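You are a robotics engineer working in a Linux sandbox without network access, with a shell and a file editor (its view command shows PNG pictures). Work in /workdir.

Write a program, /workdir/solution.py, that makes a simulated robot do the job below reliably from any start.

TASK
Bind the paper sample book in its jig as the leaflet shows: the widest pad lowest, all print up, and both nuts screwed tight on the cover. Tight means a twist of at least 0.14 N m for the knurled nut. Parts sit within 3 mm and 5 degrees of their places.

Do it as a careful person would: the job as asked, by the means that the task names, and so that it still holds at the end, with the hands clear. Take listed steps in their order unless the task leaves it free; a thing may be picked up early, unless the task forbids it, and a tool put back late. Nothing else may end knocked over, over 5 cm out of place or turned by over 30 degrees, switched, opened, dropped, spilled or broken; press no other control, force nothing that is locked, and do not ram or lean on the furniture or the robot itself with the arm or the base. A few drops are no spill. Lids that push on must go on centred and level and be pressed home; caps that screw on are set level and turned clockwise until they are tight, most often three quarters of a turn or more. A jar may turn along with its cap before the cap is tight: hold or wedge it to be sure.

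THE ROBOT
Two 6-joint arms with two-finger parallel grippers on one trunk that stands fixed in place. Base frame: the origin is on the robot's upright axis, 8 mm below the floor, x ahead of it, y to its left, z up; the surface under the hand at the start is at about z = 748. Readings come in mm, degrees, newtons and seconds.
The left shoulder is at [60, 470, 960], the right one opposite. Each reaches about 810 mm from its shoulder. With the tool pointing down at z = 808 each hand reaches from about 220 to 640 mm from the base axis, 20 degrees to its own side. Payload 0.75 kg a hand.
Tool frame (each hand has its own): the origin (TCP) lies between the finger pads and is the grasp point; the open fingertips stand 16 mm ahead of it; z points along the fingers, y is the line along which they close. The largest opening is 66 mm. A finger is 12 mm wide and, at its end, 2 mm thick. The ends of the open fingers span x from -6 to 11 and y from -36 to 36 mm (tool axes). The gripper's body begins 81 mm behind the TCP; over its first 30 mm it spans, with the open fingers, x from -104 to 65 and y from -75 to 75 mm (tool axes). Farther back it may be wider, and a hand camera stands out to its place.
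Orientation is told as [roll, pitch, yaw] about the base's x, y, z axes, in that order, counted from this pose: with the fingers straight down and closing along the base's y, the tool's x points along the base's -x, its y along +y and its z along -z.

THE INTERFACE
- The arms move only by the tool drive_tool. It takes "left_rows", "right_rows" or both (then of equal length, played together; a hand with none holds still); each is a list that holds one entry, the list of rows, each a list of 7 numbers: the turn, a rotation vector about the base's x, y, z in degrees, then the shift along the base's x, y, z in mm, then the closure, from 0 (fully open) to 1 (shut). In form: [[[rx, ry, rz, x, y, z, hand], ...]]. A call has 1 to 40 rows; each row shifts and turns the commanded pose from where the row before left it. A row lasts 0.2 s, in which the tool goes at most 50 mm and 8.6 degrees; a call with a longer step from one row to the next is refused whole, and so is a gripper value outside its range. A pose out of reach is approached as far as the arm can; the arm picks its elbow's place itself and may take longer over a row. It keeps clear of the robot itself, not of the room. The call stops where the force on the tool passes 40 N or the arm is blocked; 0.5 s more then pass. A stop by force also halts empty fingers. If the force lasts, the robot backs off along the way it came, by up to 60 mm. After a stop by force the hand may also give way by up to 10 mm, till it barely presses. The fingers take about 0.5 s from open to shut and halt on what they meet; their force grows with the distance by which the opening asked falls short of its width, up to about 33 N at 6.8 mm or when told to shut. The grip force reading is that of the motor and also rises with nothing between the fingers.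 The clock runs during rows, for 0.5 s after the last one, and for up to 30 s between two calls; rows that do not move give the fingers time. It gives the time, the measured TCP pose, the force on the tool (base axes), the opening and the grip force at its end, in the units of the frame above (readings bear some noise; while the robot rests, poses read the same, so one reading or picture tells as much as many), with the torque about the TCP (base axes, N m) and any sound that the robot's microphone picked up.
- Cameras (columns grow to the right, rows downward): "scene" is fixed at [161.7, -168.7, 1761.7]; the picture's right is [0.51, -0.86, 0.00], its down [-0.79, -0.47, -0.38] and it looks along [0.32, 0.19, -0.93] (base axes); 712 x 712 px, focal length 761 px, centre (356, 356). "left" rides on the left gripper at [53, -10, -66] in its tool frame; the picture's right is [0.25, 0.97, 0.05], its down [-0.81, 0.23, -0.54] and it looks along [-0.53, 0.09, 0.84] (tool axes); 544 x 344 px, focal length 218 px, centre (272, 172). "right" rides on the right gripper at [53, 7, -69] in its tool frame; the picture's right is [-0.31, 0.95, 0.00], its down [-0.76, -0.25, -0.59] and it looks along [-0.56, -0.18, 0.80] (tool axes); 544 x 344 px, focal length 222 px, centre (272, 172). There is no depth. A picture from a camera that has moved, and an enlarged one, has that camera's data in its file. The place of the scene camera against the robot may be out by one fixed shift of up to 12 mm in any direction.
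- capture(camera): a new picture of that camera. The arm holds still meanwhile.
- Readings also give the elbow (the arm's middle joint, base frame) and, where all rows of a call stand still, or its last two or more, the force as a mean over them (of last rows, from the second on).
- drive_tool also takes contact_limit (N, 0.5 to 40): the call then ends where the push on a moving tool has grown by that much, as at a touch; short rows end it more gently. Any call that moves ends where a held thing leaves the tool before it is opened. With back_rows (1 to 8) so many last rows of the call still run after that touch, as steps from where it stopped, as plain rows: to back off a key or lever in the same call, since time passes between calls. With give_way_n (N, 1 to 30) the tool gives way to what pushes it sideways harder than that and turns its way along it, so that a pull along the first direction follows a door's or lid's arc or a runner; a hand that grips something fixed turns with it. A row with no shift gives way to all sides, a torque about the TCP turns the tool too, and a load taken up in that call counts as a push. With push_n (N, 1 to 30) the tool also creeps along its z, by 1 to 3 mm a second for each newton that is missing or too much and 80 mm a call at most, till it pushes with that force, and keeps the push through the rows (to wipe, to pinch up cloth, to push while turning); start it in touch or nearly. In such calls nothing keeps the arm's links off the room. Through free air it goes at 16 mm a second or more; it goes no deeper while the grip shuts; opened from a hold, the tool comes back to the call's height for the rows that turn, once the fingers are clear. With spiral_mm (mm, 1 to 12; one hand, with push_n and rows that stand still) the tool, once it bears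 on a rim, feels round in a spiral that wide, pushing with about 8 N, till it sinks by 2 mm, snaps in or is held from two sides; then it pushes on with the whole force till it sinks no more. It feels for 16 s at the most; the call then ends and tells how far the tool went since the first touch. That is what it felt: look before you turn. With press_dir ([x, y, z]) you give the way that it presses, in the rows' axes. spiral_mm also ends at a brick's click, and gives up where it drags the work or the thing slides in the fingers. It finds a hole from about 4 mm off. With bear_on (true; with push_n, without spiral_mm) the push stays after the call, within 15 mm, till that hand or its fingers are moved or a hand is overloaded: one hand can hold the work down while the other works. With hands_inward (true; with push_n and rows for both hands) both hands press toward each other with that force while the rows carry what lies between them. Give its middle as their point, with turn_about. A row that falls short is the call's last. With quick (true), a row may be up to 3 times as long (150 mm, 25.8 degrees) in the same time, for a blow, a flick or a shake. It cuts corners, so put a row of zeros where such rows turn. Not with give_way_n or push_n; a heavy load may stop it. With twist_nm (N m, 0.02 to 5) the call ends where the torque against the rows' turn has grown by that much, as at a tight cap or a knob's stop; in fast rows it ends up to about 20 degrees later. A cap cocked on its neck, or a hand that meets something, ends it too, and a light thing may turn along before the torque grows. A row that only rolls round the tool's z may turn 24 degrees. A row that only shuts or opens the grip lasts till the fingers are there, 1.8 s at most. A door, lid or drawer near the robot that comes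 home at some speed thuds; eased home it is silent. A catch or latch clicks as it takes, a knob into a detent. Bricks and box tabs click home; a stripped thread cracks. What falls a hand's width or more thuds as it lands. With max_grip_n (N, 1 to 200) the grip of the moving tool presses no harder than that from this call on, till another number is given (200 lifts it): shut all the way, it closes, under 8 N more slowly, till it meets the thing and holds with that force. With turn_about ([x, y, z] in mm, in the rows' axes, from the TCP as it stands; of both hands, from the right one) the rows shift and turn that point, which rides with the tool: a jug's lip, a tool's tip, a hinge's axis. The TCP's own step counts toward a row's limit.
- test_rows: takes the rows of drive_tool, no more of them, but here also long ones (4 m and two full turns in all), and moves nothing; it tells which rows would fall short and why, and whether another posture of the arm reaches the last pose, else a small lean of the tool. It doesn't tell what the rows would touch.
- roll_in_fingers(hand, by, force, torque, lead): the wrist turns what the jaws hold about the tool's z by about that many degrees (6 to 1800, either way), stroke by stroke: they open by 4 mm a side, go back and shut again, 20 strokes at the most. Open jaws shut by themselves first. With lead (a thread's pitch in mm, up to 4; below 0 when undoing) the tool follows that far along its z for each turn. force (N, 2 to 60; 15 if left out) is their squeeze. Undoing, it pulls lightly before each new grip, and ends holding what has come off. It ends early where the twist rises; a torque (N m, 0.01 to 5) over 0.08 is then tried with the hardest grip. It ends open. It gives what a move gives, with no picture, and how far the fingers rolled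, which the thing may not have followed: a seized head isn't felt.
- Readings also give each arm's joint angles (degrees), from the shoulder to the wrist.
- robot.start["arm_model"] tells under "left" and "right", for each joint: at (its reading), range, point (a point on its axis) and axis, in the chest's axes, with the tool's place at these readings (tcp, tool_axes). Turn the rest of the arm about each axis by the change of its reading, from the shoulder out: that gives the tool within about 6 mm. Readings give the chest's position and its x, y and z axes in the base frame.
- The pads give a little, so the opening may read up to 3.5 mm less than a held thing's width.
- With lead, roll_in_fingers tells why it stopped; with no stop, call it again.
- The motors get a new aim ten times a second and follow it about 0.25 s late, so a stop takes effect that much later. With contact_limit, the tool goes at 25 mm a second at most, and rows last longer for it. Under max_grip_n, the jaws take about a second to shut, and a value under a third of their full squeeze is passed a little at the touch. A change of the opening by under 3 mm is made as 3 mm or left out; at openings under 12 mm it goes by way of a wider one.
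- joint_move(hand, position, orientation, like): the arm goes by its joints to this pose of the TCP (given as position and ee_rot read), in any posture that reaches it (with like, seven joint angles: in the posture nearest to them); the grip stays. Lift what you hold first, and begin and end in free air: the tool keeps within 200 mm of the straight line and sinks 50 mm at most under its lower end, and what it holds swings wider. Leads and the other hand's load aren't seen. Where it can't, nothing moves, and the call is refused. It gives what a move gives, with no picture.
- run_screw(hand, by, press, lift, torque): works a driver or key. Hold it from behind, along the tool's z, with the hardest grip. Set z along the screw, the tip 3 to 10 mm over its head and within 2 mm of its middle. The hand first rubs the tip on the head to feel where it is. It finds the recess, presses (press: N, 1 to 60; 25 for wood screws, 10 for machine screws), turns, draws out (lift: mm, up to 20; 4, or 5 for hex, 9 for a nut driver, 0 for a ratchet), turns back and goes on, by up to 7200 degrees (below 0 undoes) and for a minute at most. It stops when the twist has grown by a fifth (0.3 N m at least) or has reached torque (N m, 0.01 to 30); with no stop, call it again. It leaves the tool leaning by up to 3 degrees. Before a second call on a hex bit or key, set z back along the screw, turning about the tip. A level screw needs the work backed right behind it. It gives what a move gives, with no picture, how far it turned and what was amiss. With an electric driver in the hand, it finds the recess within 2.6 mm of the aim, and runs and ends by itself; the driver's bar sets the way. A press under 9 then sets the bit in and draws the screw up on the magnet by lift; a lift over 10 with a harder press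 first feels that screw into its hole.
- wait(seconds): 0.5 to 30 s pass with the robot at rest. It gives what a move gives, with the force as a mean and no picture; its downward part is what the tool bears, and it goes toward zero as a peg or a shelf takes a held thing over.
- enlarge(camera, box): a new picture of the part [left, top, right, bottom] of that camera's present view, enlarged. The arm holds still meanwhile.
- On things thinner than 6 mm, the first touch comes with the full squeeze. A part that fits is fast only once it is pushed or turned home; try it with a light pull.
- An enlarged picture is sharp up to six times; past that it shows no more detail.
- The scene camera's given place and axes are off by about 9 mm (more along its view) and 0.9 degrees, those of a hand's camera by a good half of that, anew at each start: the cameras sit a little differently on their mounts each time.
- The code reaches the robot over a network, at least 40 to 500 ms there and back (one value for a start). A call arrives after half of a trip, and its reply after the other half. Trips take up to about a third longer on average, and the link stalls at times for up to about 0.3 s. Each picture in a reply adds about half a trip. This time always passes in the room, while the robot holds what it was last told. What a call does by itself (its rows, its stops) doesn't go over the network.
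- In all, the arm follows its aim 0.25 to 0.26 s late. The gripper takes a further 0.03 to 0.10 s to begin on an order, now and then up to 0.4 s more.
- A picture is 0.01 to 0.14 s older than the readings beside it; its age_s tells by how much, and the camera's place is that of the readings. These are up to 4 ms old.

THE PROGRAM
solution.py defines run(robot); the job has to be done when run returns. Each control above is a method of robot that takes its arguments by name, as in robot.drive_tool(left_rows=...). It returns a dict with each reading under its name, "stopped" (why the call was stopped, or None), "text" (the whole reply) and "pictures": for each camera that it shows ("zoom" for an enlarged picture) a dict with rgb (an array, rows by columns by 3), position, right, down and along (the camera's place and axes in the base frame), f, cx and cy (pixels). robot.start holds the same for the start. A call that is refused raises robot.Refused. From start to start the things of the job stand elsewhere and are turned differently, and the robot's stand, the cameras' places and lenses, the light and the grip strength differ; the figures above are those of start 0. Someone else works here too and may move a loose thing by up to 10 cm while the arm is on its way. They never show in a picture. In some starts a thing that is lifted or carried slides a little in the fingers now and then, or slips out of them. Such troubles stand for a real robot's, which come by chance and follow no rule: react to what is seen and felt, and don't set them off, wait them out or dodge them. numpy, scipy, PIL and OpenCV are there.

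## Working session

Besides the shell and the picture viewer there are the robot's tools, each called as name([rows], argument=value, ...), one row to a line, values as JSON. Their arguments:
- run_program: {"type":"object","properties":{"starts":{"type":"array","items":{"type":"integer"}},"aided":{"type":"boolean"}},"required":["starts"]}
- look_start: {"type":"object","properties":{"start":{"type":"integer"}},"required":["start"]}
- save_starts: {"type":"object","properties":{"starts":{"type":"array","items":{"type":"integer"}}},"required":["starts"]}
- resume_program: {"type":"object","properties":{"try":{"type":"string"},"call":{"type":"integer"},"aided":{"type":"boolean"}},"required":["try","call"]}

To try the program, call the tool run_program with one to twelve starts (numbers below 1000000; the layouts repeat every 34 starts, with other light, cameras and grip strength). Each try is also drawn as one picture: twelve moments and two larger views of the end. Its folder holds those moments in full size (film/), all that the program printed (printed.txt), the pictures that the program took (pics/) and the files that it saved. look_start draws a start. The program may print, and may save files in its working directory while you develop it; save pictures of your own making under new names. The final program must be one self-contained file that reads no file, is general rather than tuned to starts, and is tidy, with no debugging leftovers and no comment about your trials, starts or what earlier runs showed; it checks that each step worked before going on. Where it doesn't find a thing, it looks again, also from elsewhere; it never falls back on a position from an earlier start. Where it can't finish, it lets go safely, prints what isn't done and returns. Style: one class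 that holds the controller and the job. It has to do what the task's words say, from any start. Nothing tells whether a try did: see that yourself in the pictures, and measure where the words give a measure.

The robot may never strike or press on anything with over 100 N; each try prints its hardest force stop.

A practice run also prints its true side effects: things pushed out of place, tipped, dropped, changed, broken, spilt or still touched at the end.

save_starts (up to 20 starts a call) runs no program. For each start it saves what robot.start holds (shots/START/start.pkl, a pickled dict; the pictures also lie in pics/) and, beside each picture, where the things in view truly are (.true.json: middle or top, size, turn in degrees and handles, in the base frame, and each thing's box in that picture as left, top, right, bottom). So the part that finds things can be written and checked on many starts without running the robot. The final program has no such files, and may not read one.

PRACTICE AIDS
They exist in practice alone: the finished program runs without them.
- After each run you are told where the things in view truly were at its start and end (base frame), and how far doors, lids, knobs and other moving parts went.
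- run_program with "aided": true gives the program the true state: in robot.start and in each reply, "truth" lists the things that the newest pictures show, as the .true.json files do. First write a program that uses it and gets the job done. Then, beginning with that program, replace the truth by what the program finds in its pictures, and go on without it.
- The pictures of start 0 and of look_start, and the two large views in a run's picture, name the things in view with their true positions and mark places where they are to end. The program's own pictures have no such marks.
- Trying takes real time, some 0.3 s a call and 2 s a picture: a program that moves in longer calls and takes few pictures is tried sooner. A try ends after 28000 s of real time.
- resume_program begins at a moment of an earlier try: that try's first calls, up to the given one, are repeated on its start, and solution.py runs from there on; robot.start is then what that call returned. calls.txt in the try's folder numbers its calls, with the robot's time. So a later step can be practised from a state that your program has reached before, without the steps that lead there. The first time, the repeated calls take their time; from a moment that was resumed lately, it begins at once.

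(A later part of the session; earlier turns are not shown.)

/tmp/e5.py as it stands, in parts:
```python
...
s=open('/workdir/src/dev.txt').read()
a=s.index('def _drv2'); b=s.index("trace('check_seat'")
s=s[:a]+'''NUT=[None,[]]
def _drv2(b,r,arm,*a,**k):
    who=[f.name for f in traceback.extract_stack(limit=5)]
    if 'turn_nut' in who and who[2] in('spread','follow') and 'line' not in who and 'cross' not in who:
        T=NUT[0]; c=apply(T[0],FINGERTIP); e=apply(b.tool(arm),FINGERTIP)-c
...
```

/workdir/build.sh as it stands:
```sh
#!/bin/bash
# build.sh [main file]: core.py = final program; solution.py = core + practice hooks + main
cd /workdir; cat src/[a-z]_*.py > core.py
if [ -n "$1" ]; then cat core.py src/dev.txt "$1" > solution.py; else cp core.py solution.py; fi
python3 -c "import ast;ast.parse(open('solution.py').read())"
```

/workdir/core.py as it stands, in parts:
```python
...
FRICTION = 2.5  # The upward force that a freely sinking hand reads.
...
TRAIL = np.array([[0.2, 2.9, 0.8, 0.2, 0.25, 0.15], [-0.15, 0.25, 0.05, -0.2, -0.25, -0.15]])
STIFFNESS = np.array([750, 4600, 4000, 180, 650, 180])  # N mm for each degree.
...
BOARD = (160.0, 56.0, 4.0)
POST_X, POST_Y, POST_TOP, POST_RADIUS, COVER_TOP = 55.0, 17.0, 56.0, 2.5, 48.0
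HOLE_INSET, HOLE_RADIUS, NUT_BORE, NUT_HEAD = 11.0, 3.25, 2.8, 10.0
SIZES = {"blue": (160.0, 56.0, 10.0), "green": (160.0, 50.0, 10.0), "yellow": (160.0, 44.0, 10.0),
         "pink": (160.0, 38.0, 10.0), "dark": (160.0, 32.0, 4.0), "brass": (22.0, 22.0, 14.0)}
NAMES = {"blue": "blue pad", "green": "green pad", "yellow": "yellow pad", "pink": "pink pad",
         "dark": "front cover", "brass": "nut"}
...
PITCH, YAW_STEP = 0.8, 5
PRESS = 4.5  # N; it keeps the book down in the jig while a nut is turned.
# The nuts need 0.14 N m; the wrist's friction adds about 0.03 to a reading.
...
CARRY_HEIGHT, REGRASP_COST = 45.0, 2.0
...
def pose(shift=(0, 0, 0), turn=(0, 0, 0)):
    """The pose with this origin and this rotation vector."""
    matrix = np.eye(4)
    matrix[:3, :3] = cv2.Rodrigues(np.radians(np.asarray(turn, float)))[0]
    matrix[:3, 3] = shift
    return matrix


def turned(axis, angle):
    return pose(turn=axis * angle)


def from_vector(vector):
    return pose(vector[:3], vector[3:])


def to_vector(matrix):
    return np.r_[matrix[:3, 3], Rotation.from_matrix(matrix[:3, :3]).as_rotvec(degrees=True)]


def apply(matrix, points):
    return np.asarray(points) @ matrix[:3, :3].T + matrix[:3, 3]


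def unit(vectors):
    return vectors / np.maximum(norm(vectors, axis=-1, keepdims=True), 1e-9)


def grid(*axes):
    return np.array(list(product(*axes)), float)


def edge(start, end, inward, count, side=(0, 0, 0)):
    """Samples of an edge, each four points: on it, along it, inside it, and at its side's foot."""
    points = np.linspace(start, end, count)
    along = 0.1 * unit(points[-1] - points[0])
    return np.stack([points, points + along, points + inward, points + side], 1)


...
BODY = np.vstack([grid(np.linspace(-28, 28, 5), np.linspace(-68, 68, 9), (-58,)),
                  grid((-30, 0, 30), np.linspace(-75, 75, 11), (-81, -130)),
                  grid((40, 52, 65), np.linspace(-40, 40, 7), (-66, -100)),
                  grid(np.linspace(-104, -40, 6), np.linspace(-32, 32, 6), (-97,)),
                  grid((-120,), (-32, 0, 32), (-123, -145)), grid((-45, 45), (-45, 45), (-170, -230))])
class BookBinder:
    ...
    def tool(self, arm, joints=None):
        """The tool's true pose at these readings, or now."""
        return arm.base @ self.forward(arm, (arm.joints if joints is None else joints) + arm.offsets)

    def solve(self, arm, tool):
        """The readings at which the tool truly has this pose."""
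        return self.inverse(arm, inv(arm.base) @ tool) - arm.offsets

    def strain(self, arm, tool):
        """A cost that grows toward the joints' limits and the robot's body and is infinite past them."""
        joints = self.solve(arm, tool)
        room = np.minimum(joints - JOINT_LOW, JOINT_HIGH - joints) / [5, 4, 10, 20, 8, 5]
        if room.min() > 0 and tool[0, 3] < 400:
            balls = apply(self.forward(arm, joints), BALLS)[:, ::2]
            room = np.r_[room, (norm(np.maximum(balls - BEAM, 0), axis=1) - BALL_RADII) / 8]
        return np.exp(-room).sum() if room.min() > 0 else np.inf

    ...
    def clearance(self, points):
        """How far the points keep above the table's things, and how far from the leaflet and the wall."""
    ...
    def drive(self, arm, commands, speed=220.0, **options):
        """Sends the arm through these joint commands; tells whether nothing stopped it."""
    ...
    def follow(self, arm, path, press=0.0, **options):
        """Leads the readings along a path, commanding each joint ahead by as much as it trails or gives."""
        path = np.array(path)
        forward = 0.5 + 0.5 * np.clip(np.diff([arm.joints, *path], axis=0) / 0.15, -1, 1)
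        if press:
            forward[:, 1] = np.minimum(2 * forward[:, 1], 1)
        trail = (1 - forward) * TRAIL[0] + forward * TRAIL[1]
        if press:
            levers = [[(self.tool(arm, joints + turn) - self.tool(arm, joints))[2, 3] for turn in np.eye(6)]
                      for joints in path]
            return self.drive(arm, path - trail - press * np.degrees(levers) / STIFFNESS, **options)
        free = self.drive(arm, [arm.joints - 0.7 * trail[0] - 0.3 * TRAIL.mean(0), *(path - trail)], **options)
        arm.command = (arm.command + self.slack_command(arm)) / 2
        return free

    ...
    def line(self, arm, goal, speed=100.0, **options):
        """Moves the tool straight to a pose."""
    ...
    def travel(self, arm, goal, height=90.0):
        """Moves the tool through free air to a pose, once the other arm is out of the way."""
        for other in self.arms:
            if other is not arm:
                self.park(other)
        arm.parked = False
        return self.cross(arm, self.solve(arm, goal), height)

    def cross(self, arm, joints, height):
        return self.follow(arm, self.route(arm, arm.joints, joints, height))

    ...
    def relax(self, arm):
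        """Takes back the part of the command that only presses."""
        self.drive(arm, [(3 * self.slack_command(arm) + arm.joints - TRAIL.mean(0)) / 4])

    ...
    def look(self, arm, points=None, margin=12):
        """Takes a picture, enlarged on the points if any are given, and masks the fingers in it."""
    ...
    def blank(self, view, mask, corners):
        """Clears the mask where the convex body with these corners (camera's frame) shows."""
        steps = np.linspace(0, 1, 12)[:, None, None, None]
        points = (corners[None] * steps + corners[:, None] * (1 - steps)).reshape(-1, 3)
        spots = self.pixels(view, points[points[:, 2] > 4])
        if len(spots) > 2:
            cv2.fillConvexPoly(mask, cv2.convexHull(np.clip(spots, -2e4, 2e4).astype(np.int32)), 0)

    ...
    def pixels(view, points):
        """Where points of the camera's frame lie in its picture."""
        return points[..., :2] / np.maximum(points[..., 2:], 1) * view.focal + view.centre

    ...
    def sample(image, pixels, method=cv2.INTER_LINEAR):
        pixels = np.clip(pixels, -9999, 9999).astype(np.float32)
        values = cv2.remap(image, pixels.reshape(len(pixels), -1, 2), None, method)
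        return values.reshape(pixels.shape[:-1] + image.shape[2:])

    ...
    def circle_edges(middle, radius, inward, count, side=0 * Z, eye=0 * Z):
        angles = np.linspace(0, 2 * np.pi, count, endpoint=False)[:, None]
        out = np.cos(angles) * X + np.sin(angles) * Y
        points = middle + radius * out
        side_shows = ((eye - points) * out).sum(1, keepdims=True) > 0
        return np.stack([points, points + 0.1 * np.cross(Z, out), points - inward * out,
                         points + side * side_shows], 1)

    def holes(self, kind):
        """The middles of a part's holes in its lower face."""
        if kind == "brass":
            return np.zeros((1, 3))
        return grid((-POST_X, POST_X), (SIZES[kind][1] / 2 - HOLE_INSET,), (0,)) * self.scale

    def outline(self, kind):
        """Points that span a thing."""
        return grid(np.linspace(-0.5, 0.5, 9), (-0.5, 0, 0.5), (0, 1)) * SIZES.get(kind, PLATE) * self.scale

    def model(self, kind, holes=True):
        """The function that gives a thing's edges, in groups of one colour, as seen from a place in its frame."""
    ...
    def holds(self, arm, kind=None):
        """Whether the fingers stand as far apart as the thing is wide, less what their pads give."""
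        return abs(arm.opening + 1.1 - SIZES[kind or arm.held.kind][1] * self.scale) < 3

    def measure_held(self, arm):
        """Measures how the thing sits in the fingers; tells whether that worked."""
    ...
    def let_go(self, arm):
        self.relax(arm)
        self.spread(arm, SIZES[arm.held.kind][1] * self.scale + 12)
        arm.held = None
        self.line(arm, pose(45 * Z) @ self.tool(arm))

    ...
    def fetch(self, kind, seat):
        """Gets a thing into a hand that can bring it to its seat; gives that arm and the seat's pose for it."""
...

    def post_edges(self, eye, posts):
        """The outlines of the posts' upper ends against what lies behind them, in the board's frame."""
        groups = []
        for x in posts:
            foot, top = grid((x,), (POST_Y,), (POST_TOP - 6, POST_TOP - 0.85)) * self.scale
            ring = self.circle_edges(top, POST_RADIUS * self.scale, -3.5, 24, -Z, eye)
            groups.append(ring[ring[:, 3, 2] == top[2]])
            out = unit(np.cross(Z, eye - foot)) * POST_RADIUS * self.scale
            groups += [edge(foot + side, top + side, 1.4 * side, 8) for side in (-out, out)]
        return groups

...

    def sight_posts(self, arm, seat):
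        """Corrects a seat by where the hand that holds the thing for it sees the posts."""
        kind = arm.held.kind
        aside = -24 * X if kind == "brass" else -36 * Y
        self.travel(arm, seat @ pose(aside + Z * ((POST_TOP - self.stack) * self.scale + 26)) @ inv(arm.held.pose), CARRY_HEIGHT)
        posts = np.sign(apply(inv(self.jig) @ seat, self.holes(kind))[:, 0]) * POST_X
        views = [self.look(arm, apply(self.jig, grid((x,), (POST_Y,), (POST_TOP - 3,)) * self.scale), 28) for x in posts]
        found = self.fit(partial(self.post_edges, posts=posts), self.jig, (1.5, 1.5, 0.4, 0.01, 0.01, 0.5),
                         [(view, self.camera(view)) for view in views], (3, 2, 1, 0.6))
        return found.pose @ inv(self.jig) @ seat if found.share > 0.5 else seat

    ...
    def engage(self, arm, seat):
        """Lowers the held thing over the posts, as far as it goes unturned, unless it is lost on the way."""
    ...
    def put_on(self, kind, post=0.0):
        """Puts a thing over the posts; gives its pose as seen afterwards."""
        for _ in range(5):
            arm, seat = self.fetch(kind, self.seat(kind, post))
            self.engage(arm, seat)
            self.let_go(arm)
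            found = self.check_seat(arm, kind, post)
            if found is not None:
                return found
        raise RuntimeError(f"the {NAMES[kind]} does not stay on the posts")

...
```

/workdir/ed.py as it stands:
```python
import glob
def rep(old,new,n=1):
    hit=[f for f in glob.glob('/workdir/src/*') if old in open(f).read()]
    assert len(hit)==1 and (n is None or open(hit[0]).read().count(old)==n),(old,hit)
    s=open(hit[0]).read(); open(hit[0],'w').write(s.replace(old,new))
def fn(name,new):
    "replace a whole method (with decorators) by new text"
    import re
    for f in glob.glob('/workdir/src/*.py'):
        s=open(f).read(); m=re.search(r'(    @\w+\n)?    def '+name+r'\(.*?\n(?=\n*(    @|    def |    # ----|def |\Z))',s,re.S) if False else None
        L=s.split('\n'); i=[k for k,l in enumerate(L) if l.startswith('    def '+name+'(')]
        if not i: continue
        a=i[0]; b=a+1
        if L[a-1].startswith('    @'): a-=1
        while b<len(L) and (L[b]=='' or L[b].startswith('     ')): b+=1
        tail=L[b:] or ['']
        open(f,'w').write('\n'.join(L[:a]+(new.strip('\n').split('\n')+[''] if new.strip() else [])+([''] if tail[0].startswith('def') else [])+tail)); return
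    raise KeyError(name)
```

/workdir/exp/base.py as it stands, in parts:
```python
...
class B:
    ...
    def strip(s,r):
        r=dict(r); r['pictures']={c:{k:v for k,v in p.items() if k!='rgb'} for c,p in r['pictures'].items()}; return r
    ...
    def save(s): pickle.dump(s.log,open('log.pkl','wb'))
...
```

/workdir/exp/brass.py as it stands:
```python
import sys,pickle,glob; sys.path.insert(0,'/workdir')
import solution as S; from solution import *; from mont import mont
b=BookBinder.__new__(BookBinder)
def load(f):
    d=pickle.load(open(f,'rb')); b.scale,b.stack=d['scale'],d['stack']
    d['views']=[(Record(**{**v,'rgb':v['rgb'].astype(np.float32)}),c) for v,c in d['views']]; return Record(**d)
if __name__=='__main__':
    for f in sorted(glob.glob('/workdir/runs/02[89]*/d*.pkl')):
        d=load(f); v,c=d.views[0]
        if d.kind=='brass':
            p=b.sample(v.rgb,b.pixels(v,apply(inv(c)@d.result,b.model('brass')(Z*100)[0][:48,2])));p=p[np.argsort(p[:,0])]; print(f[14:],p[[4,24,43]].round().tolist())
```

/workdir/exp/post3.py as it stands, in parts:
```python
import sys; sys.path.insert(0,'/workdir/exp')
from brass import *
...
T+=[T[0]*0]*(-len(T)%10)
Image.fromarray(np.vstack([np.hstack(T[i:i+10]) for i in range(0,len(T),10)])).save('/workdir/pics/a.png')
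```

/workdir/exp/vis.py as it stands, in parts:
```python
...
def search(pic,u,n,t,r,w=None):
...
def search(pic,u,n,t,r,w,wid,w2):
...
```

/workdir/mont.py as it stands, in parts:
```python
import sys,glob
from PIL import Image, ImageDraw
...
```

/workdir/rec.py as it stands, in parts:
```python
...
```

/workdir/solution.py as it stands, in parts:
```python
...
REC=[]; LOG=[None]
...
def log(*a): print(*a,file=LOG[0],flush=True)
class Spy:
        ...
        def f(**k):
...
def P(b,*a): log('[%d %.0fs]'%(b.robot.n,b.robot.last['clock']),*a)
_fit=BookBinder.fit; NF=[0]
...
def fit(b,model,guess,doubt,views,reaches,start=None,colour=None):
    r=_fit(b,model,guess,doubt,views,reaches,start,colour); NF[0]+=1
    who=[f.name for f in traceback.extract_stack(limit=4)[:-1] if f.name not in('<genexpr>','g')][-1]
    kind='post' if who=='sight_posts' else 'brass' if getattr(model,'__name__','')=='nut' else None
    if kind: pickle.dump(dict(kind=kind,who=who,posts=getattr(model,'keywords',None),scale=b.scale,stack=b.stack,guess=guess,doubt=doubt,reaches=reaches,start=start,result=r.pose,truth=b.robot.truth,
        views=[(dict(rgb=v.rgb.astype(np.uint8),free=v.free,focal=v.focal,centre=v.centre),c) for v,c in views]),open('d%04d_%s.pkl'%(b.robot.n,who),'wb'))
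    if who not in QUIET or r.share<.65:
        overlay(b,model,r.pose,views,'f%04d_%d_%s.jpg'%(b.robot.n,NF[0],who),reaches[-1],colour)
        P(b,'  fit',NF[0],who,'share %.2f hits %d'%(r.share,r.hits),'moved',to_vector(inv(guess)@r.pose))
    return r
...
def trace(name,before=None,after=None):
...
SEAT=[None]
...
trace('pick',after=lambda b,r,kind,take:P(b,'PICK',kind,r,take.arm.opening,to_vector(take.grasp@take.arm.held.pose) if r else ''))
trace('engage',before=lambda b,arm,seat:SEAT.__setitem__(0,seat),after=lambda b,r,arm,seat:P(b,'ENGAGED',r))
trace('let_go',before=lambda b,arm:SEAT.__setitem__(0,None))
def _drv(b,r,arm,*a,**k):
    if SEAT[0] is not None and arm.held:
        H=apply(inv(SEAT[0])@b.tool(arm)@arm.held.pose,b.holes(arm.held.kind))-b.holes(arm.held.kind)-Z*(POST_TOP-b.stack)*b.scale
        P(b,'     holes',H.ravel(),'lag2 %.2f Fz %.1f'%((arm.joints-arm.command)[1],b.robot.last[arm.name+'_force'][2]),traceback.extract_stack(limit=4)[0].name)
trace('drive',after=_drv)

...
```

```bash
cd /workdir && cat > exp/showb.py <<'E'
import sys; sys.path.insert(0,'/workdir/exp')
from brass import *
from PIL import Image
T=[]
for r,n in ((1,506),(11,480),(17,496),(14,617),(14,628),(14,694),(1,519),(10,506),(11,491),(12,523),(13,513),(16,467),(17,507),(2,485),(33,514),(4,557)):
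    F=sorted(glob.glob('/workdir/runs/033_start%d/d*measure_held.pkl'%r)); f=min(F,key=lambda f:abs(int(f.split('/d')[-1][:4])-n))
    d=load(f); v,c=d.views[0]
    q=apply(inv(c),(d.guess@pose(Z*13.5))[:3,3]); u=b.pixels(v,q); R=v.focal/q[2]*4.5
    im=cv2.resize(cv2.getRectSubPix(v.rgb,(int(2*R),int(2*R)),tuple(map(float,u))),(150,150),interpolation=cv2.INTER_CUBIC)
    im=(255*np.clip(im/255,0,1)**.6).astype(np.uint8); cv2.putText(im,f[23:-17],(2,12),0,.4,(255,0,0)); T.append(im)
Image.fromarray(np.vstack([np.hstack(T[i:i+8]) for i in range(0,len(T),8)])).save('/workdir/pics/a.png')
E
python3 exp/showb.py; grep -h -A1 -E "PICK (blue|green|yellow|pink|dark) True" runs/03[03]_*/log.txt | grep PICK | sed -E 's/ +/ /g' | awk -F'[][]' '{split($4,a," "); if (a[1]^2>9||a[5]^2>9||a[3]^2>16) print}' | head -20; grep -h "left the tool" runs/03[03]_*/log.txt | wc -l; grep -h "PICK" runs/03[03]_*/log.txt | wc -l
```

```text
[161 272s] PICK green True 45.6 [ 1.21 -0.26 -0.89 -0.1 3.11 0.28]
[221 464s] PICK yellow True 40.0 [ 3.83 -0.08 4.06 0.2 -0.88 0.02]
[191 311s] PICK green True 45.6 [-2.45 -0.24 -0.12 -0.57 4.59 0.18]
[433 717s] PICK dark True 30.7 [-3.72 0.3 0.98 -0.1 0.34 -0.07]
10
139
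```

View /workdir/pics/a.png

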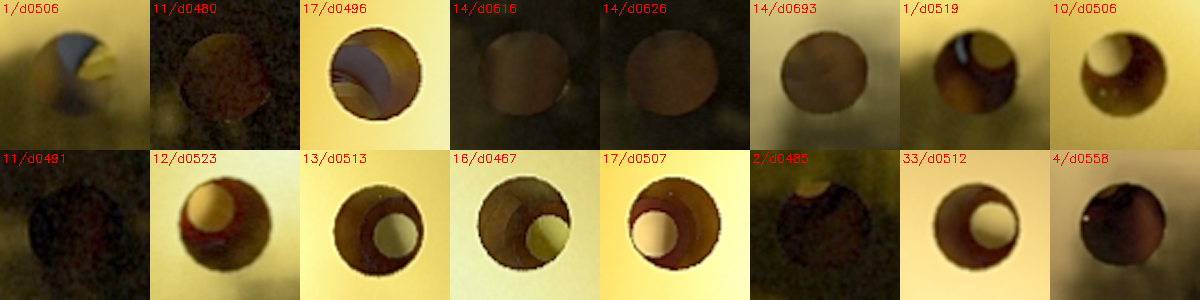

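```bash
cd /workdir && cat > /tmp/e.py <<'E'
import sys; sys.path.insert(0,'/workdir')
from ed import *
rep('''        if press:
            levers = [[(self.tool(arm, joints + turn) - self.tool(arm, joints))[2, 3] for turn in np.eye(6)]
                      for joints in path]
            return self.drive(arm, path - trail - press * np.degrees(levers) / STIFFNESS, **options)
''','''        if press:
            return self.drive(arm, path - trail + [press * self.give(arm, joints) for joints in path], **options)
''')
rep('''    def strain(self, arm, tool):''','''    def give(self, arm, joints):
        """By how much the joints' commands must lie ahead for the tool to press straight down with 1 N."""
        levers = [(self.tool(arm, joints + turn) - self.tool(arm, joints))[2, 3] for turn in np.eye(6)]
        return -np.degrees(levers) / STIFFNESS

    def strain(self, arm, tool):''')
fn('lower','''
    def nudge(self, arm, goal, shift):
        """Shifts the tool a little, and most of the way back to the vertical through a pose."""
        level = pose(Z * (self.tool(arm) - goal)[2, 3]) @ goal
        here, ahead = self.solve(arm, level), self.solve(arm, pose(shift) @ level)
        command = arm.command + ahead - here + 0.65 * (here - arm.joints)
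        if ahead[1] > here[1]:
            command[1] = max(command[1], min(ahead[1], arm.joints[1] + 0.3) - 3 * TRAIL[1, 1])
        return self.drive(arm, [command])

    def lower(self, arm, goal, step=3.0, press=5.0):
        """Goes on down to a pose in steps that undo the drift; gives the height that is left.

        It ends early where the tool presses with about that force, or falls far behind its command.
        A soft arm that presses down also pushes outward, so a stalled tool is braced against that.
        """
        height, behind, brace, braced = (self.tool(arm) - goal)[2, 3], 0.0, 0.0, 0.0
        while height > 0.5 and behind < 3 * press and (behind < 2 or arm.force < FRICTION + press):
            down = min(step, height + 1)
            sway = (self.tool(arm, arm.joints + self.give(arm, arm.joints)) - self.tool(arm))[:2, 3]
            free = self.nudge(arm, goal, np.r_[(brace - braced) * sway, -down])
            height, before = (self.tool(arm) - goal)[2, 3], height
            behind = max(0.0, behind + 0.8 * down + height - before) if free else np.inf
            stalled = before - height < down / 2 and arm.force > FRICTION + 1
            brace, braced = stalled * (arm.force - FRICTION), brace
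        return height
''')
rep("POST_X, POST_Y, POST_TOP, POST_RADIUS, COVER_TOP = 55.0, 17.0, 56.0, 2.5, 48.0","POST_X, POST_Y, POST_TOP, POST_RADIUS, CHAMFER, COVER_TOP = 55.0, 17.0, 56.0, 2.5, 1.0, 48.0")
fn('post_edges','')
fn('sight_posts','''
    def lookout(self, arm, start, tips):
        """A pose close to this one from which the camera sees the posts' tips past the fingers and their load."""
        view, lens = self.look(arm), inv(arm.mount @ arm.mount_error)
        self.blank(view, view.free, apply(lens @ arm.held.pose, self.outline(arm.held.kind)))
        window = cv2.distanceTransform(view.free, cv2.DIST_L2, 3)

        def cost(tool):
            seen = np.minimum(self.sample(window, self.pixels(view, apply(lens @ inv(tool), tips))) / 15, 1)
            cramped = min(self.clearance(apply(tool, BODY))) < 12
            return norm(tool - start) / 100 + self.strain(arm, tool) / 2 - 2 * np.mean(seen ** 2) + 9 * cramped

        sideways = range(-60, 61, 12)
        return min((pose(shift) @ start for shift in grid(sideways, sideways, (24, 45, 70))), key=cost)

    def spot_post(self, view, tip):
        """How far beside this place a view shows a post's chamfered tip, or None if it does not."""
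        camera, radius = self.camera(view), POST_RADIUS * self.scale
        eye, neck = camera[:3, 3] - tip, -Z * CHAMFER * self.scale
        ring, across = self.circle_edges(neck, radius, 0.25, 24), unit(np.cross(Z, eye))
        edges = np.vstack([self.circle_edges(0 * Z, radius + neck[2], 0.25, 24), ring[ring[:, 0, :2] @ eye[:2] < 0]]
                          + [edge(radius * out + neck, radius * out - 7 * Z, -0.25 * out, 6) for out in (-across, across)])
        shifts = grid(*[np.arange(-3.5, 3.55, 0.1)] * 2, (0,))
        inner, outer = (self.sample(view.rgb, self.pixels(view, apply(inv(camera), tip + shifts[:, None] + points)))
                        for points in (edges[:, 2], 2 * edges[:, 0] - edges[:, 2]))
        score = np.log(4 + norm(inner - outer, axis=2)).mean(1)
        best = shifts[score.argmax()]
        rival = score[norm(shifts - best, axis=1) > 0.7].max()
        return best[:2] if score.max() > max(np.median(score) + 0.95, rival + 0.2) else None

    def sight_posts(self, arm, seat):
        """Corrects a seat by where the hand that holds the thing for it sees the posts."""
        above = seat @ pose(Z * (POST_TOP - self.stack) * self.scale)
        tips = apply(above, self.holes(arm.held.kind))
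        self.travel(arm, self.lookout(arm, above @ inv(arm.held.pose), tips), CARRY_HEIGHT)
        slopes, shifts = [np.diag([0.05, 0.05, 0.3, 0.3])], [np.zeros(4)]
        for tip in tips:
            view = self.look(arm, tip[None], 28)
            shift, ray = self.spot_post(view, tip), tip - self.camera(view)[:3, 3]
            if shift is not None:
                slopes.append(np.c_[np.eye(3, 2), -ray / ray[2], np.radians(np.cross(Z, tip - seat[:3, 3]))][:2])
                shifts.append(shift)
        *shift, yaw = np.linalg.lstsq(np.vstack(slopes), np.concatenate(shifts), rcond=None)[0]
        return pose(shift) @ seat @ turned(Z, yaw)
''')
fn('engage','''
    def touch_cover(self, arm, seat):
        """Corrects the height of a nut's seat by touching the cover beside the post with the held nut."""
        beside = pose(-24 * self.jig[:3, 0] * np.sign((inv(self.jig) @ seat)[0, 3])) @ seat
        self.travel(arm, pose(30 * Z) @ beside @ inv(arm.held.pose), CARRY_HEIGHT)
        if not self.holds(arm):
            return seat
        self.measure_held(arm)
        self.line(arm, pose(14 * Z) @ beside @ inv(arm.held.pose))
        self.lower(arm, pose(-6 * Z) @ beside @ inv(arm.held.pose), press=TOUCH)
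        seat = pose(Z * self.hole_height(arm, seat)) @ seat
        self.line(arm, pose(28 * Z) @ self.tool(arm))
        return seat

    def hole_height(self, arm, seat):
        """How far the held thing's higher hole is above its seat."""
        return apply(inv(seat) @ self.tool(arm) @ arm.held.pose, self.holes(arm.held.kind))[:, 2].max()

    @staticmethod
    def scatter(tries):
        """Aims that spiral outward from try to try."""
        return pose(apply(turned(Z, 137.5 * tries), X * 0.3 * np.sqrt(tries)))

    def thread(self, arm, seat):
        """Gets the held thing's holes over the posts' tips; gives its corrected seat, or None if it is lost."""
        held, tips = arm.held, (POST_TOP - self.stack) * self.scale
        nut = held.kind == "brass"
        for tries in range(12):
            if tries % 3 == 0:
                aim = self.sight_posts(arm, self.touch_cover(arm, seat) if nut else seat)
            self.line(arm, pose(Z * (tips + 24)) @ aim @ inv(held.pose))
            if not self.holds(arm):
                return None
            before = self.hole_height(arm, aim)
            self.measure_held(arm)
            if nut and abs(self.hole_height(arm, aim) - before) < 1.5:
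                aim = pose(Z * (self.hole_height(arm, aim) - before)) @ aim
            goal = pose(Z * tips) @ aim @ self.scatter(tries) @ inv(held.pose)
            self.line(arm, pose(15 * Z) @ goal)
            self.lower(arm, pose(4 * Z) @ goal)
            for _ in range(4):
                if norm((self.tool(arm) - goal)[:2, 3]) > 0.9:
                    self.nudge(arm, goal, 0 * Z)
            self.lower(arm, pose(-6 * Z) @ goal, press=TOUCH)
            if not nut:
                self.measure_held(arm)
            if self.hole_height(arm, aim) < tips - (1.3 if nut else 3.5):
                return aim
            self.line(arm, pose(22 * Z) @ self.tool(arm))
        raise RuntimeError(f"the {NAMES[held.kind]} does not go over the posts")

    def slide_down(self, arm, seat):
        """Takes the held part down the posts, keeping it level and easing it past where it sticks."""
        misses, blocked = 0, False
        while self.holds(arm):
            height = self.hole_height(arm, seat)
            if height < (1.8 + misses / 5 if arm.held.kind == "dark" else 3.5):
                return
            misses += blocked
            if misses > 12:
                raise RuntimeError(f"the {NAMES[arm.held.kind]} does not go down the posts")
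            goal = seat @ self.scatter(misses) @ inv(arm.held.pose)
            if blocked:
                self.line(arm, pose(Z * (height + 5)) @ goal)
            blocked = self.lower(arm, pose(Z * max(height - 7, -1)) @ goal) > 0.5
            self.measure_held(arm)
''')
rep('''            self.engage(arm, seat)
            self.let_go(arm)
''','''            seat = self.thread(arm, seat)
            if seat is not None and kind != "brass":
                self.slide_down(arm, seat)
            self.let_go(arm)
''')
rep("PRESS = 4.5 ","TOUCH = 4.0  # N; enough to tell that a thing has landed.\nPRESS = 4.5 ")
rep("""trace('engage',before=lambda b,arm,seat:SEAT.__setitem__(0,seat),after=lambda b,r,arm,seat:P(b,'ENGAGED',r))""",
"""trace('thread',before=lambda b,arm,seat:SEAT.__setitem__(0,seat),after=lambda b,r,arm,seat:P(b,'ENGAGED',r is not None))
trace('sight_posts',after=lambda b,r,arm,seat:(SEAT.__setitem__(0,r),P(b,'POSTS',to_vector(inv(seat)@r))))
trace('touch_cover',before=lambda b,arm,seat:SEAT.__setitem__(0,None),after=lambda b,r,arm,seat:P(b,'TOUCH %.1f F%.0f'%((r-seat)[2,3],REC[-2][2][arm.name+'_force'][2])))
trace('slide_down',after=lambda b,r,arm,seat:P(b,'SLID %.1f'%b.hole_height(arm,seat)))
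def _sp(b,r,view,tip):
    P(b,'POST',r)
    im=np.clip(view.rgb,0,255).astype(np.uint8).copy()
    for p in b.pixels(view,apply(inv(b.camera(view)),b.circle_edges(tip+(0 if r is None else np.r_[r,0]),1.5*b.scale,0,10)[:,0])): cv2.circle(im,(int(np.clip(p[0],-99,999)*16),int(np.clip(p[1],-99,999)*16)),14,(255,0,0),-1,cv2.LINE_AA,4)
    Image.fromarray(im).save('f%04d_post%s.jpg'%(b.robot.n,'_none'*(r is None)))
trace('spot_post',after=_sp)""")
rep("kind='post' if who=='sight_posts' else 'brass'","kind='brass'")
rep("traceback.extract_stack(limit=4)[0].name)\ntrace('drive',after=_drv)","'lower' if 'nudge' in [f.name for f in traceback.extract_stack(limit=5)] else 'follow')\ntrace('drive',after=_drv)")
E
python3 /tmp/e.py
cat > eng.py <<'E'
"""eng.py kind runs : compact trace of the descents"""
import sys,glob,re,numpy as np
for d in sys.argv[2:]:
    on=False
    for l in open(d+'/log.txt'):
        if re.search('PICK (%s) True'%sys.argv[1],l): on=True; o=[d.split('start')[1]+'@'+l.split()[0][1:]+l.split()[3][:2]]
        if not on: continue
        v=lambda:np.array(l[l.rfind('[')+1:l.rfind(']')].split(),float)
        if 'holes' in l:
            H=v().reshape(-1,3).mean(0)
            if H[2]<3 and 'lower' in l: o.append('%.1f,%.1f,%.1f'%tuple(H)+('F%.0f'%float(l.split()[-2]) if float(l.split()[-2])>3.5 else ''))
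            elif 'follow' in l and o[-1]!='^': o.append('^')
        elif 'POSTS' in l: o.append('P%.1f,%.1f,%.1f'%tuple(v()[:3]))
        elif 'POST None' in l: o.append('nopost')
        elif 'TOUCH' in l: o.append('T'+''.join(l.split()[3:]))
        elif 'measure_held' in l and int(l.split('fit ')[1].split()[0])%2: o.append('m%.1f'%v()[2])
        elif 'ENGAGED' in l or 'WITHDRAW' in l: print(*o,l.split('] ',1)[1][:32].strip()); on=False
E
cat > exp/m8.py <<'E'
RESUME=('030_start5',436)
def main(b):
    def tr(arm):
        t=b.robot.capture(camera=arm.name).get('truth') or []
        return [(x['name'][:5],np.round(x['centre'],1).tolist(),x['yaw']) for x in t if x['name'] in('back board','knurled nut') and x['centre'][2]>770]
    for post,turn in ((-POST_X,15),(-POST_X,30),(-POST_X,8)):
        if not any(a.held for a in b.arms): arm,seat=b.fetch('brass',b.seat('brass',post))
        aim=b.thread(arm,seat); P(b,'IN',tr(arm))
        for k in range(8):
            nut=b.tool(arm)@arm.held.pose; about=pose(nut[:3,3])
            b.follow(arm,[b.solve(arm,about@turned(Z,y)@inv(about)@b.tool(arm)) for y in np.linspace(0,turn,5)[1:]],2.0)
            P(b,'TURNED',turn*(k+1),tr(arm))
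            t0=b.tool(arm); b.relax(arm)
            for _ in range(20):
                arm.command=arm.command; b.drive(arm,[arm.command+b.solve(arm,pose(2.5*Z)@t0)-b.solve(arm,t0)-np.array([0,.25,0,0,0,0])*((arm.joints-arm.command)[1]<2.4)+0.4*(b.solve(arm,pose(Z*(b.tool(arm)-t0)[2,3])@t0)-arm.joints)])
                if (b.tool(arm)-t0)[2,3]>2: break
            T=tr(arm); P(b,'PULLED',(b.tool(arm)-t0)[:3,3],T)
            z=[x[1][2] for x in T if x[0]=='back '][0]
            if z<779.9: P(b,'FREE'); b.line(arm,pose(25*Z)@b.tool(arm)); P(b,tr(arm)); break
            b.lower(arm,pose(-3*Z)@t0,press=4)
        else: break
E
./build.sh exp/m8.py
```

```text
(no output)
```

resume_program(try="030_start5", call=436, aided=true)

```text
start 5: the program ran to its end; ended at 937 s after 176 calls; force stops 0; side effects: sb nut1 is still touched; picture: runs/036_start5/film.png
truly, at the start (base frame, mm): sample pad middle [485.0, -271.0, 761.0], turned -140.0 degrees; sample pad middle [392.0, 320.0, 761.0], turned 86.0 degrees; sample pad middle [522.0, 293.0, 758.0], turned -159.0 degrees; sample pad middle [370.0, 100.0, 749.0], turned 79.0 degrees; front cover middle [552.0, 157.0, 750.0], turned 92.0 degrees; knurled nut middle [292.0, -151.0, 751.0], turned 17.0 degrees; knurled nut middle [491.0, -81.0, 751.0], turned -35.0 degrees; back board middle [482.0, 94.0, 780.0], turned -92.0 degrees; paper rest middle [488.0, -209.0, 750.0], turned -116.0 degrees; paper rest middle [475.0, 376.0, 750.0], turned -94.0 degrees
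truly, at the end (base frame, mm): sample pad middle [482.0, 94.0, 761.0], turned -92.0 degrees; sample pad middle [485.0, 94.0, 771.0], turned -92.0 degrees; sample pad middle [487.0, 94.0, 780.0], turned -92.0 degrees; sample pad middle [490.0, 94.0, 790.0], turned -92.0 degrees; front cover middle [493.0, 94.0, 797.0], turned -92.0 degrees; knurled nut middle [292.0, -151.0, 751.0], turned 17.0 degrees; knurled nut middle [500.0, 147.0, 844.0], turned 57.0 degrees; back board middle [482.0, 94.0, 779.0], turned -92.0 degrees; leaflet middle [738.0, 67.0, 878.0], turned -91.0 degrees; paper rest middle [475.0, 376.0, 750.0], turned -94.0 degrees; small leg frame middle [461.0, -597.0, 805.0], turned -66.0 degrees; dinosaur skull middle [337.0, -612.0, 774.0], turned -66.0 degrees; neck frill middle [407.0, -622.0, 790.0], turned -66.0 degrees; large leg frame middle [516.0, -573.0, 810.0], turned -66.0 degrees; paper rest middle [488.0, -209.0, 750.0], turned -116.0 degrees; horn piece middle [377.0, -703.0, 779.0], turned -66.0 degrees
```

```bash
cd /workdir && python3 eng.py brass $(./L); grep -E "IN |TURNED|PULLED|FREE|Error|knurl|!!" $(./L)/log.txt | cut -c1-200; tail -3 $(./L)/log.txt
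```

```text
5@490br m1.9 T-2.8F10 P0.2,-0.7,0.0 ^ m2.6 ^ 0.8,-1.2,2.8 0.8,-1.2,2.8 0.6,-1.0,2.8 -0.3,-0.3,2.0 -0.9,-0.2,-0.5 -0.5,0.5,-0.9F5 0.2,1.6,-2.1F11 ENGAGED True
[519 830s] IN [('knurl', [501.0, 146.0, 810.0], 97.0), ('back ', [482.0, 93.0, 779.0], -92.0)]
[521 832s] TURNED 15 [('knurl', [501.0, 147.0, 810.0], 100.0), ('back ', [482.0, 94.0, 780.0], -92.0)]
[527 838s] PULLED [-1.18  0.33  7.  ] [('knurl', [500.0, 147.0, 817.0], 101.0), ('back ', [482.0, 94.0, 779.0], -92.0)]
[527 838s] FREE
[529 840s] [('knurl', [500.0, 147.0, 846.0], 101.0), ('back ', [482.0, 94.0, 779.0], -92.0)]
[555 871s] IN [('knurl', [502.0, 147.0, 810.0], 86.0), ('back ', [483.0, 94.0, 779.0], -92.0)]
[557 873s] TURNED 30 [('knurl', [500.0, 147.0, 811.0], 86.0), ('back ', [482.0, 94.0, 780.0], -92.0)]
[563 879s] PULLED [-1.36  0.21  6.22] [('knurl', [499.0, 147.0, 817.0], 86.0), ('back ', [482.0, 94.0, 779.0], -92.0)]
[563 879s] FREE
[565 881s] [('knurl', [499.0, 147.0, 845.0], 85.0), ('back ', [482.0, 94.0, 779.0], -92.0)]
[601 926s] IN [('knurl', [502.0, 147.0, 810.0], 56.0), ('back ', [483.0, 94.0, 779.0], -92.0)]
[603 928s] TURNED 8 [('knurl', [501.0, 147.0, 810.0], 57.0), ('back ', [483.0, 94.0, 779.0], -92.0)]
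[610 935s] PULLED [-1.48 -0.06  7.09] [('knurl', [500.0, 147.0, 817.0], 57.0), ('back ', [482.0, 94.0, 779.0], -92.0)]
[610 935s] FREE
[612 937s] [('knurl', [500.0, 147.0, 844.0], 57.0), ('back ', [482.0, 94.0, 779.0], -92.0)]
[611 937s]      holes [-0.16 -0.76 30.97] lag2 2.56 Fz -4.8 follow
[612 937s] [('knurl', [500.0, 147.0, 844.0], 57.0), ('back ', [482.0, 94.0, 779.0], -92.0)]
[612 937s] end cpu 11
```

```bash
cd /workdir && D=$(./L); grep -E "measure_held|TOUCH|POSTS|ENGAGED" $D/log.txt | sed -E 's/ +/ /g' | cut -c1-120; grep -B4 ENGAGED $D/log.txt | sed -E 's/ +/ /g'; python3 rec.py $D 28 34 | cut -c1-200;  python3 mont.py pics/a.png 4 400 $(ls $D/f*measure_held.jpg | awk 'NR%2==1' | head -8)
```

```text
[457 738s] fit 4 measure_held share 0.87 hits 39 moved [ 0.61 0.08 0.97 1.53 -2.23 -0. ]
[457 738s] fit 5 measure_held share 0.87 hits 39 moved [ 0.63 0.08 0.99 1.53 -2.31 -0. ]
[460 748s] fit 6 measure_held share 0.89 hits 40 moved [-0.26 -0.08 -0.1 -0.47 1.04 0. ]
[460 748s] fit 7 measure_held share 0.89 hits 40 moved [-0.25 -0.09 -0.08 -0.45 1.03 0. ]
[490 794s] fit 11 measure_held share 0.79 hits 37 moved [-1.51 -1.01 -1.98 -2.64 3.81 -0. ]
[490 794s] fit 12 measure_held share 0.68 hits 32 moved [ 0.01 -0.45 -0.26 -1.51 -0.16 -0. ]
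[492 798s] fit 13 measure_held share 0.43 hits 20 moved [ 1.21 0.48 1.93 0.93 -2.61 0. ]
[492 798s] fit 14 measure_held share 0.12 hits 6 moved [ 2.1 0.85 0.14 -3.11 -0.19 0. ]
[501 810s] TOUCH -2.8 F10
[504 812s] POSTS [ 0.16 -0.65 0. 0. 0. -0. ]
[506 814s] fit 15 measure_held share 0.72 hits 33 moved [ 0.84 0.5 2.65 0.7 -0.18 0. ]
[506 814s] fit 16 measure_held share 0.70 hits 32 moved [0.56 0.47 2.39 0.71 0.69 0. ]
[518 830s] ENGAGED True
[531 842s] fit 17 measure_held share 0.54 hits 25 moved [ 0.48 -0.1 1.28 -0.52 -0.99 -0. ]
[531 842s] fit 18 measure_held share 0.61 hits 28 moved [ 0.25 -0.18 0.9 -0.6 -0.52 -0. ]
[539 854s] TOUCH -0.2 F11
[542 856s] POSTS [-0.45 -0.21 0. 0. 0. -0. ]
[544 858s] fit 19 measure_held share 0.80 hits 37 moved [ 0.42 0.1 0.73 -0.01 -0.88 0. ]
[544 858s] fit 20 measure_held share 0.76 hits 35 moved [-0.06 0.21 0.23 0.69 0.55 0. ]
[554 871s] ENGAGED True
[567 885s] fit 21 measure_held share 0.66 hits 31 moved [-1.27 0.01 -0.12 0.3 0.34 0. ]
[567 885s] fit 22 measure_held share 0.57 hits 27 moved [-1.28 0.25 -0.07 1.25 0.46 -0. ]
[574 895s] TOUCH -0.1 F8
[577 897s] POSTS [-0.29 0.06 0. 0. 0. -0. ]
[579 899s] fit 23 measure_held share 0.59 hits 27 moved [ 1.03 0.55 0.99 1.59 -3.05 0. ]
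[579 899s] fit 24 measure_held share 0.57 hits 26 moved [ 1. 0.5 1.02 1.37 -2.91 0. ]
[590 913s] fit 25 measure_held share 0.56 hits 25 moved [ 0.61 -0.49 0.32 -1.99 -2.25 -0. ]
[590 913s] fit 26 measure_held share 0.54 hits 25 moved [ 0.07 -0.43 -0.33 -1.27 -1.04 0. ]
[600 926s] ENGAGED True
[515 826s] holes [-0.35 -0.31 2.02] lag2 0.31 Fz 1.1 lower
[516 827s] holes [-0.86 -0.25 -0.49] lag2 0.29 Fz 1.5 lower
[517 828s] holes [-0.52 0.45 -0.93] lag2 0.10 Fz 5.3 lower
[518 830s] holes [ 0.2 1.64 -2.15] lag2 0.30 Fz 11.0 lower
[518 830s] ENGAGED True
--
[551 867s] holes [-0.14 -0.38 -0.6 ] lag2 0.43 Fz 0.3 lower
[552 868s] holes [-0.46 -0.41 -1.8 ] lag2 0.27 Fz 3.8 lower
[553 870s] holes [ 0.09 0.67 -2.76] lag2 0.30 Fz 6.0 lower
[554 871s] holes [ 0.34 1.19 -3.18] lag2 0.30 Fz 12.5 lower
[554 871s] ENGAGED True
--
[597 922s] holes [0.3 0.57 1.06] lag2 0.45 Fz 3.2 lower
[598 923s] holes [ 0.07 0.02 -1.64] lag2 0.37 Fz 3.3 lower
[599 924s] holes [ 0.39 0.44 -2.01] lag2 0.07 Fz 6.2 lower
[600 926s] holes [ 0.87 1.11 -2.85] lag2 0.18 Fz 9.8 lower
[600 926s] ENGAGED TrueTraceback (most recent call last):
  File "/workdir/rec.py", line 6, in <module>
    n,k,r=R[i-o]; h='left' if 'left_rows' in k else 'right'
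          ~^^^^^
IndexError: list index out of range
```

View /workdir/pics/a.png

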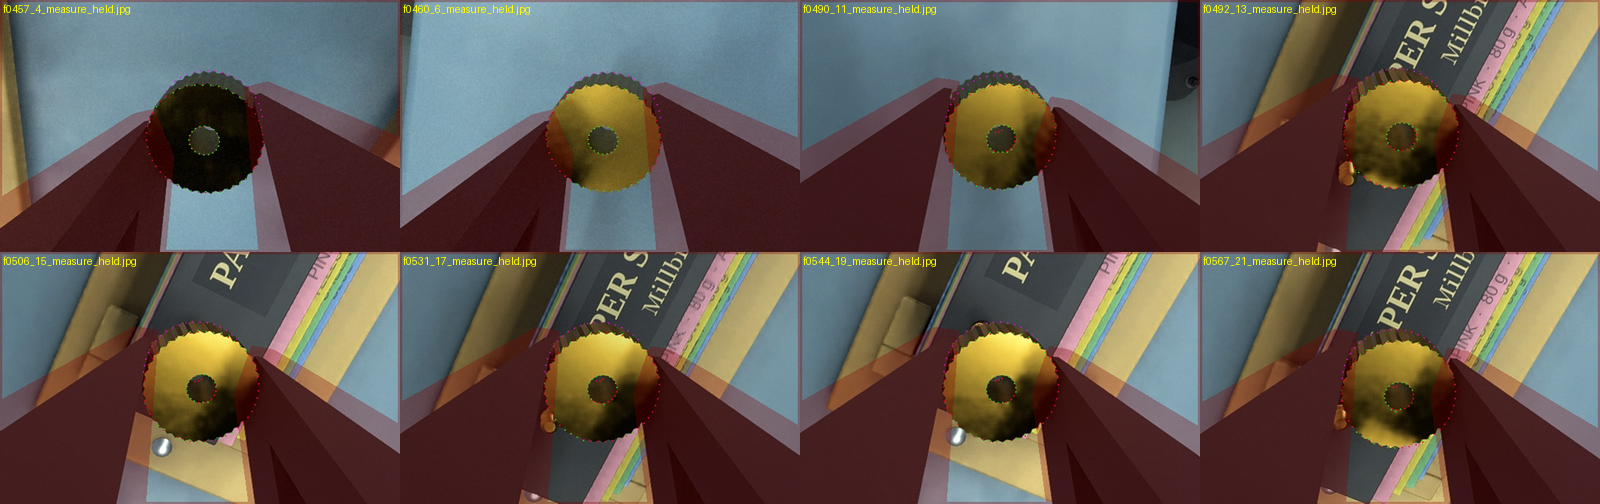

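```bash
cd /workdir
cat > exp/nut2.py <<'E'
import sys; sys.path.insert(0,'/workdir/exp')
from brass import *
G=[]
for r in sorted(glob.glob('/workdir/runs/033_*')):
    F=sorted(glob.glob(r+'/d*.pkl'))
    for i in range(1,len(F)-2):
        if 'pick' in F[i-1] and 'held' in F[i] and ('held' in F[i+2] or 'held' in F[i+1]): G.append([F[i],F[i+1] if 'held' in F[i+1] else F[i+2]])
F=sorted(glob.glob('/workdir/runs/036_start5/d*held.pkl')); G+=[F[:2],F[2:]]
G=[[load(f) for f in g] for g in G]
def mk(arcs=8,inw=1.5,inset=.15,mouth=True,side=True,n=48,nb=24):
    def nut(eye):
        size=np.array(SIZES['brass'])*b.scale; bore=NUT_BORE*b.scale
        rim=b.circle_edges(Z*size[2],size[0]/2-inset,inw,n,-Z*NUT_HEAD*b.scale*side,eye)
        m=b.circle_edges(0*Z,bore,0,24); m[:,2,2]+=0.35*size[2]
        th=m[:,0]+(eye-m[:,0])*size[2]/eye[2]
        return np.split(rim,arcs)+np.split(b.circle_edges(Z*size[2],bore,-inw,nb),max(arcs//2,1))+[m[norm(th[:,:2],axis=1)<bore-0.6]]*mouth
    return nut
def ev(name,model,unmask,reaches=((2,1,.5),(10,6,3,1.5,1,.5)),doubt=(5,1,3,3,5,.001),show=False):
    rng=np.random.default_rng(0); E=[];SH=[];M=[]
    for g in G:
        P=[]
        for d in g:
            b.scale=d.scale; v,c=d.views[0]
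            if unmask: v=Record(**{**vars(v),'free':np.pad(np.ones(np.array(v.free.shape)-6,np.uint8),3)})
            for _ in range(2):
                g0=g[0].guess@from_vector(rng.normal(size=6)*[.6,.2,.6,.5,.5,0])
                f=max((S._fit(b,model,g0,doubt,[(v,c)],r) for r in reaches),key=lambda f:f.hits); P.append(to_vector(inv(g[0].guess)@f.pose)); SH.append(f.share)
        E+=list(P-np.median(P,0)); M.append(np.median(P,0))
        if show: print(np.median(P,0),np.std(P,0),np.round(SH[-len(P)::2],2))
    print('%-22s'%name,'rms',np.sqrt(np.mean(np.square(E),0))[:5],'max',np.abs(E).max(0)[:3],'med',np.mean(M,0)[:5],'sd',np.std(M,0)[:5],'share %.2f %.2f'%(min(SH),np.mean(SH)))
if __name__=='__main__':
    ev('old',lambda e:b.model('brass')(e),0)
    ev('old unmask',lambda e:b.model('brass')(e),1)
    ev('arcs',mk(),1)
    R=((2,1,1),(8,5,3,1.5,1))
    ev('arcs r1',mk(),1,R)
    ev('arcs r1 nomouth',mk(mouth=False),1,R)
    ev('arcs r1 noside',mk(side=False),1,R)
    ev('arcs r1 n96',mk(n=96,arcs=12),1,R)
    ev('arcs r1 n96 tight',mk(n=96,arcs=12),1,R,(5,1,3,.1,.3,.001))
E
python3 exp/nut2.py
```

```text
old                    rms [0.32 0.16 0.7  0.53 1.06] max [1.85 0.73 3.48] med [-0.05 -0.01  0.53  0.09  0.12] sd [0.42 0.26 0.69 0.72 0.96] share 0.38 0.75
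old unmask             rms [0.2  0.13 0.55 0.55 0.85] max [0.9  0.44 2.02] med [ 0.    0.01  0.54  0.16 -0.15] sd [0.42 0.18 0.68 0.58 0.64] share 0.40 0.72
arcs                   rms [0.19 0.12 0.46 0.5  0.62] max [0.65 0.37 1.61] med [ 0.01  0.02  0.43  0.17 -0.25] sd [0.38 0.23 0.68 0.59 0.53] share 0.65 0.81
arcs r1                rms [0.2  0.11 0.43 0.42 0.65] max [0.73 0.47 1.54] med [ 0.01  0.04  0.46  0.26 -0.22] sd [0.37 0.23 0.64 0.55 0.55] share 0.75 0.91
arcs r1 nomouth        rms [0.21 0.12 0.43 0.47 0.69] max [0.73 0.47 1.54] med [ 0.15 -0.02  0.5   0.02 -0.83] sd [0.38 0.22 0.61 0.57 0.72] share 0.75 0.91
arcs r1 noside         rms [0.17 0.11 0.43 0.44 0.61] max [0.71 0.42 1.55] med [ 0.01  0.05  0.52  0.27 -0.13] sd [0.38 0.23 0.64 0.56 0.55] share 0.78 0.91
arcs r1 n96            rms [0.17 0.11 0.46 0.43 0.69] max [0.51 0.42 1.85] med [-0.    0.05  0.44  0.31 -0.23] sd [0.4  0.2  0.59 0.52 0.72] share 0.73 0.91
arcs r1 n96 tight      rms [0.26 0.14 0.48 0.53 0.41] max [0.97 0.37 1.9 ] med [-0.04 -0.06  0.4  -0.15 -0.14] sd [0.31 0.2  0.61 0.15 0.21] share 0.72 0.91
```

```bash
cd /workdir && cat > exp/nut3.py <<'E'
from nut2 import *
for who in ('measure','pick','check_seat'):
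    D=[load(f) for f in sorted(glob.glob('/workdir/runs/0[23]*/d*_%s.pkl'%who))]
    for name,model in (('old',lambda e:b.model('brass')(e)),('arcs',mk())):
        sh=[];fp=[];E=[]; rng=np.random.default_rng(1)
        for d in D:
            b.scale=d.scale; R=tuple(max(r,1) for r in d.reaches)
            P=[S._fit(b,model,d.guess@pose(rng.normal(size=3)*[1,1,.4]*R[0]/5*k),d.doubt,d.views,R) for k in (0,1,1)]
            sh+=[p.share for p in P]; E+=[np.abs(p.pose-d.result)[:3,3].max() for p in P]
            for s in ((24,0,0),(-24,0,0)):
                q=S._fit(b,model,d.guess@pose(s),d.doubt,d.views,R)
                if q.hits>20: fp.append(q.share)
        print(who,name,len(D),'share',np.sort(sh)[[0,1,2,3,5,8,12,len(sh)//2]],'dev',np.sort(E)[[-len(E)//2,-12,-8,-5,-3,-2,-1]],'false',np.sort(fp)[-4:])
E
PYTHONPATH=$PYTHONPATH:exp python3 exp/nut3.py
```

```text
measure old 35 share [0.05 0.08 0.08 0.08 0.1  0.12 0.14 0.96] dev [0.   0.46 4.35 6.7  7.49 7.58 7.65] false [0.17 0.17 0.18 0.18]
measure arcs 35 share [0.12 0.13 0.13 0.13 0.15 0.16 0.18 0.97] dev [ 0.02  2.66  4.41  5.77  8.26 12.41 13.33] false [0.17 0.18 0.19 0.21]
pick old 55 share [0.   0.   0.   0.49 0.5  0.6  0.67 0.92] dev [0.04 0.21 0.24 0.25 0.3  0.72 1.31] false []
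pick arcs 55 share [0.   0.01 0.03 0.71 0.72 0.84 0.86 0.97] dev [0.09 0.53 0.6  0.87 0.92 1.4  1.63] false []
check_seat old 45 share [0.06 0.07 0.12 0.15 0.17 0.79 0.9  0.98] dev [0.   0.06 0.14 0.21 0.55 0.71 1.94] false [0.32 0.34 0.34 0.38]
check_seat arcs 45 share [0.11 0.12 0.12 0.15 0.19 0.87 0.89 0.98] dev [0.02 0.11 0.36 1.34 2.05 3.61 5.36] false [0.33 0.34 0.36 0.37]
```

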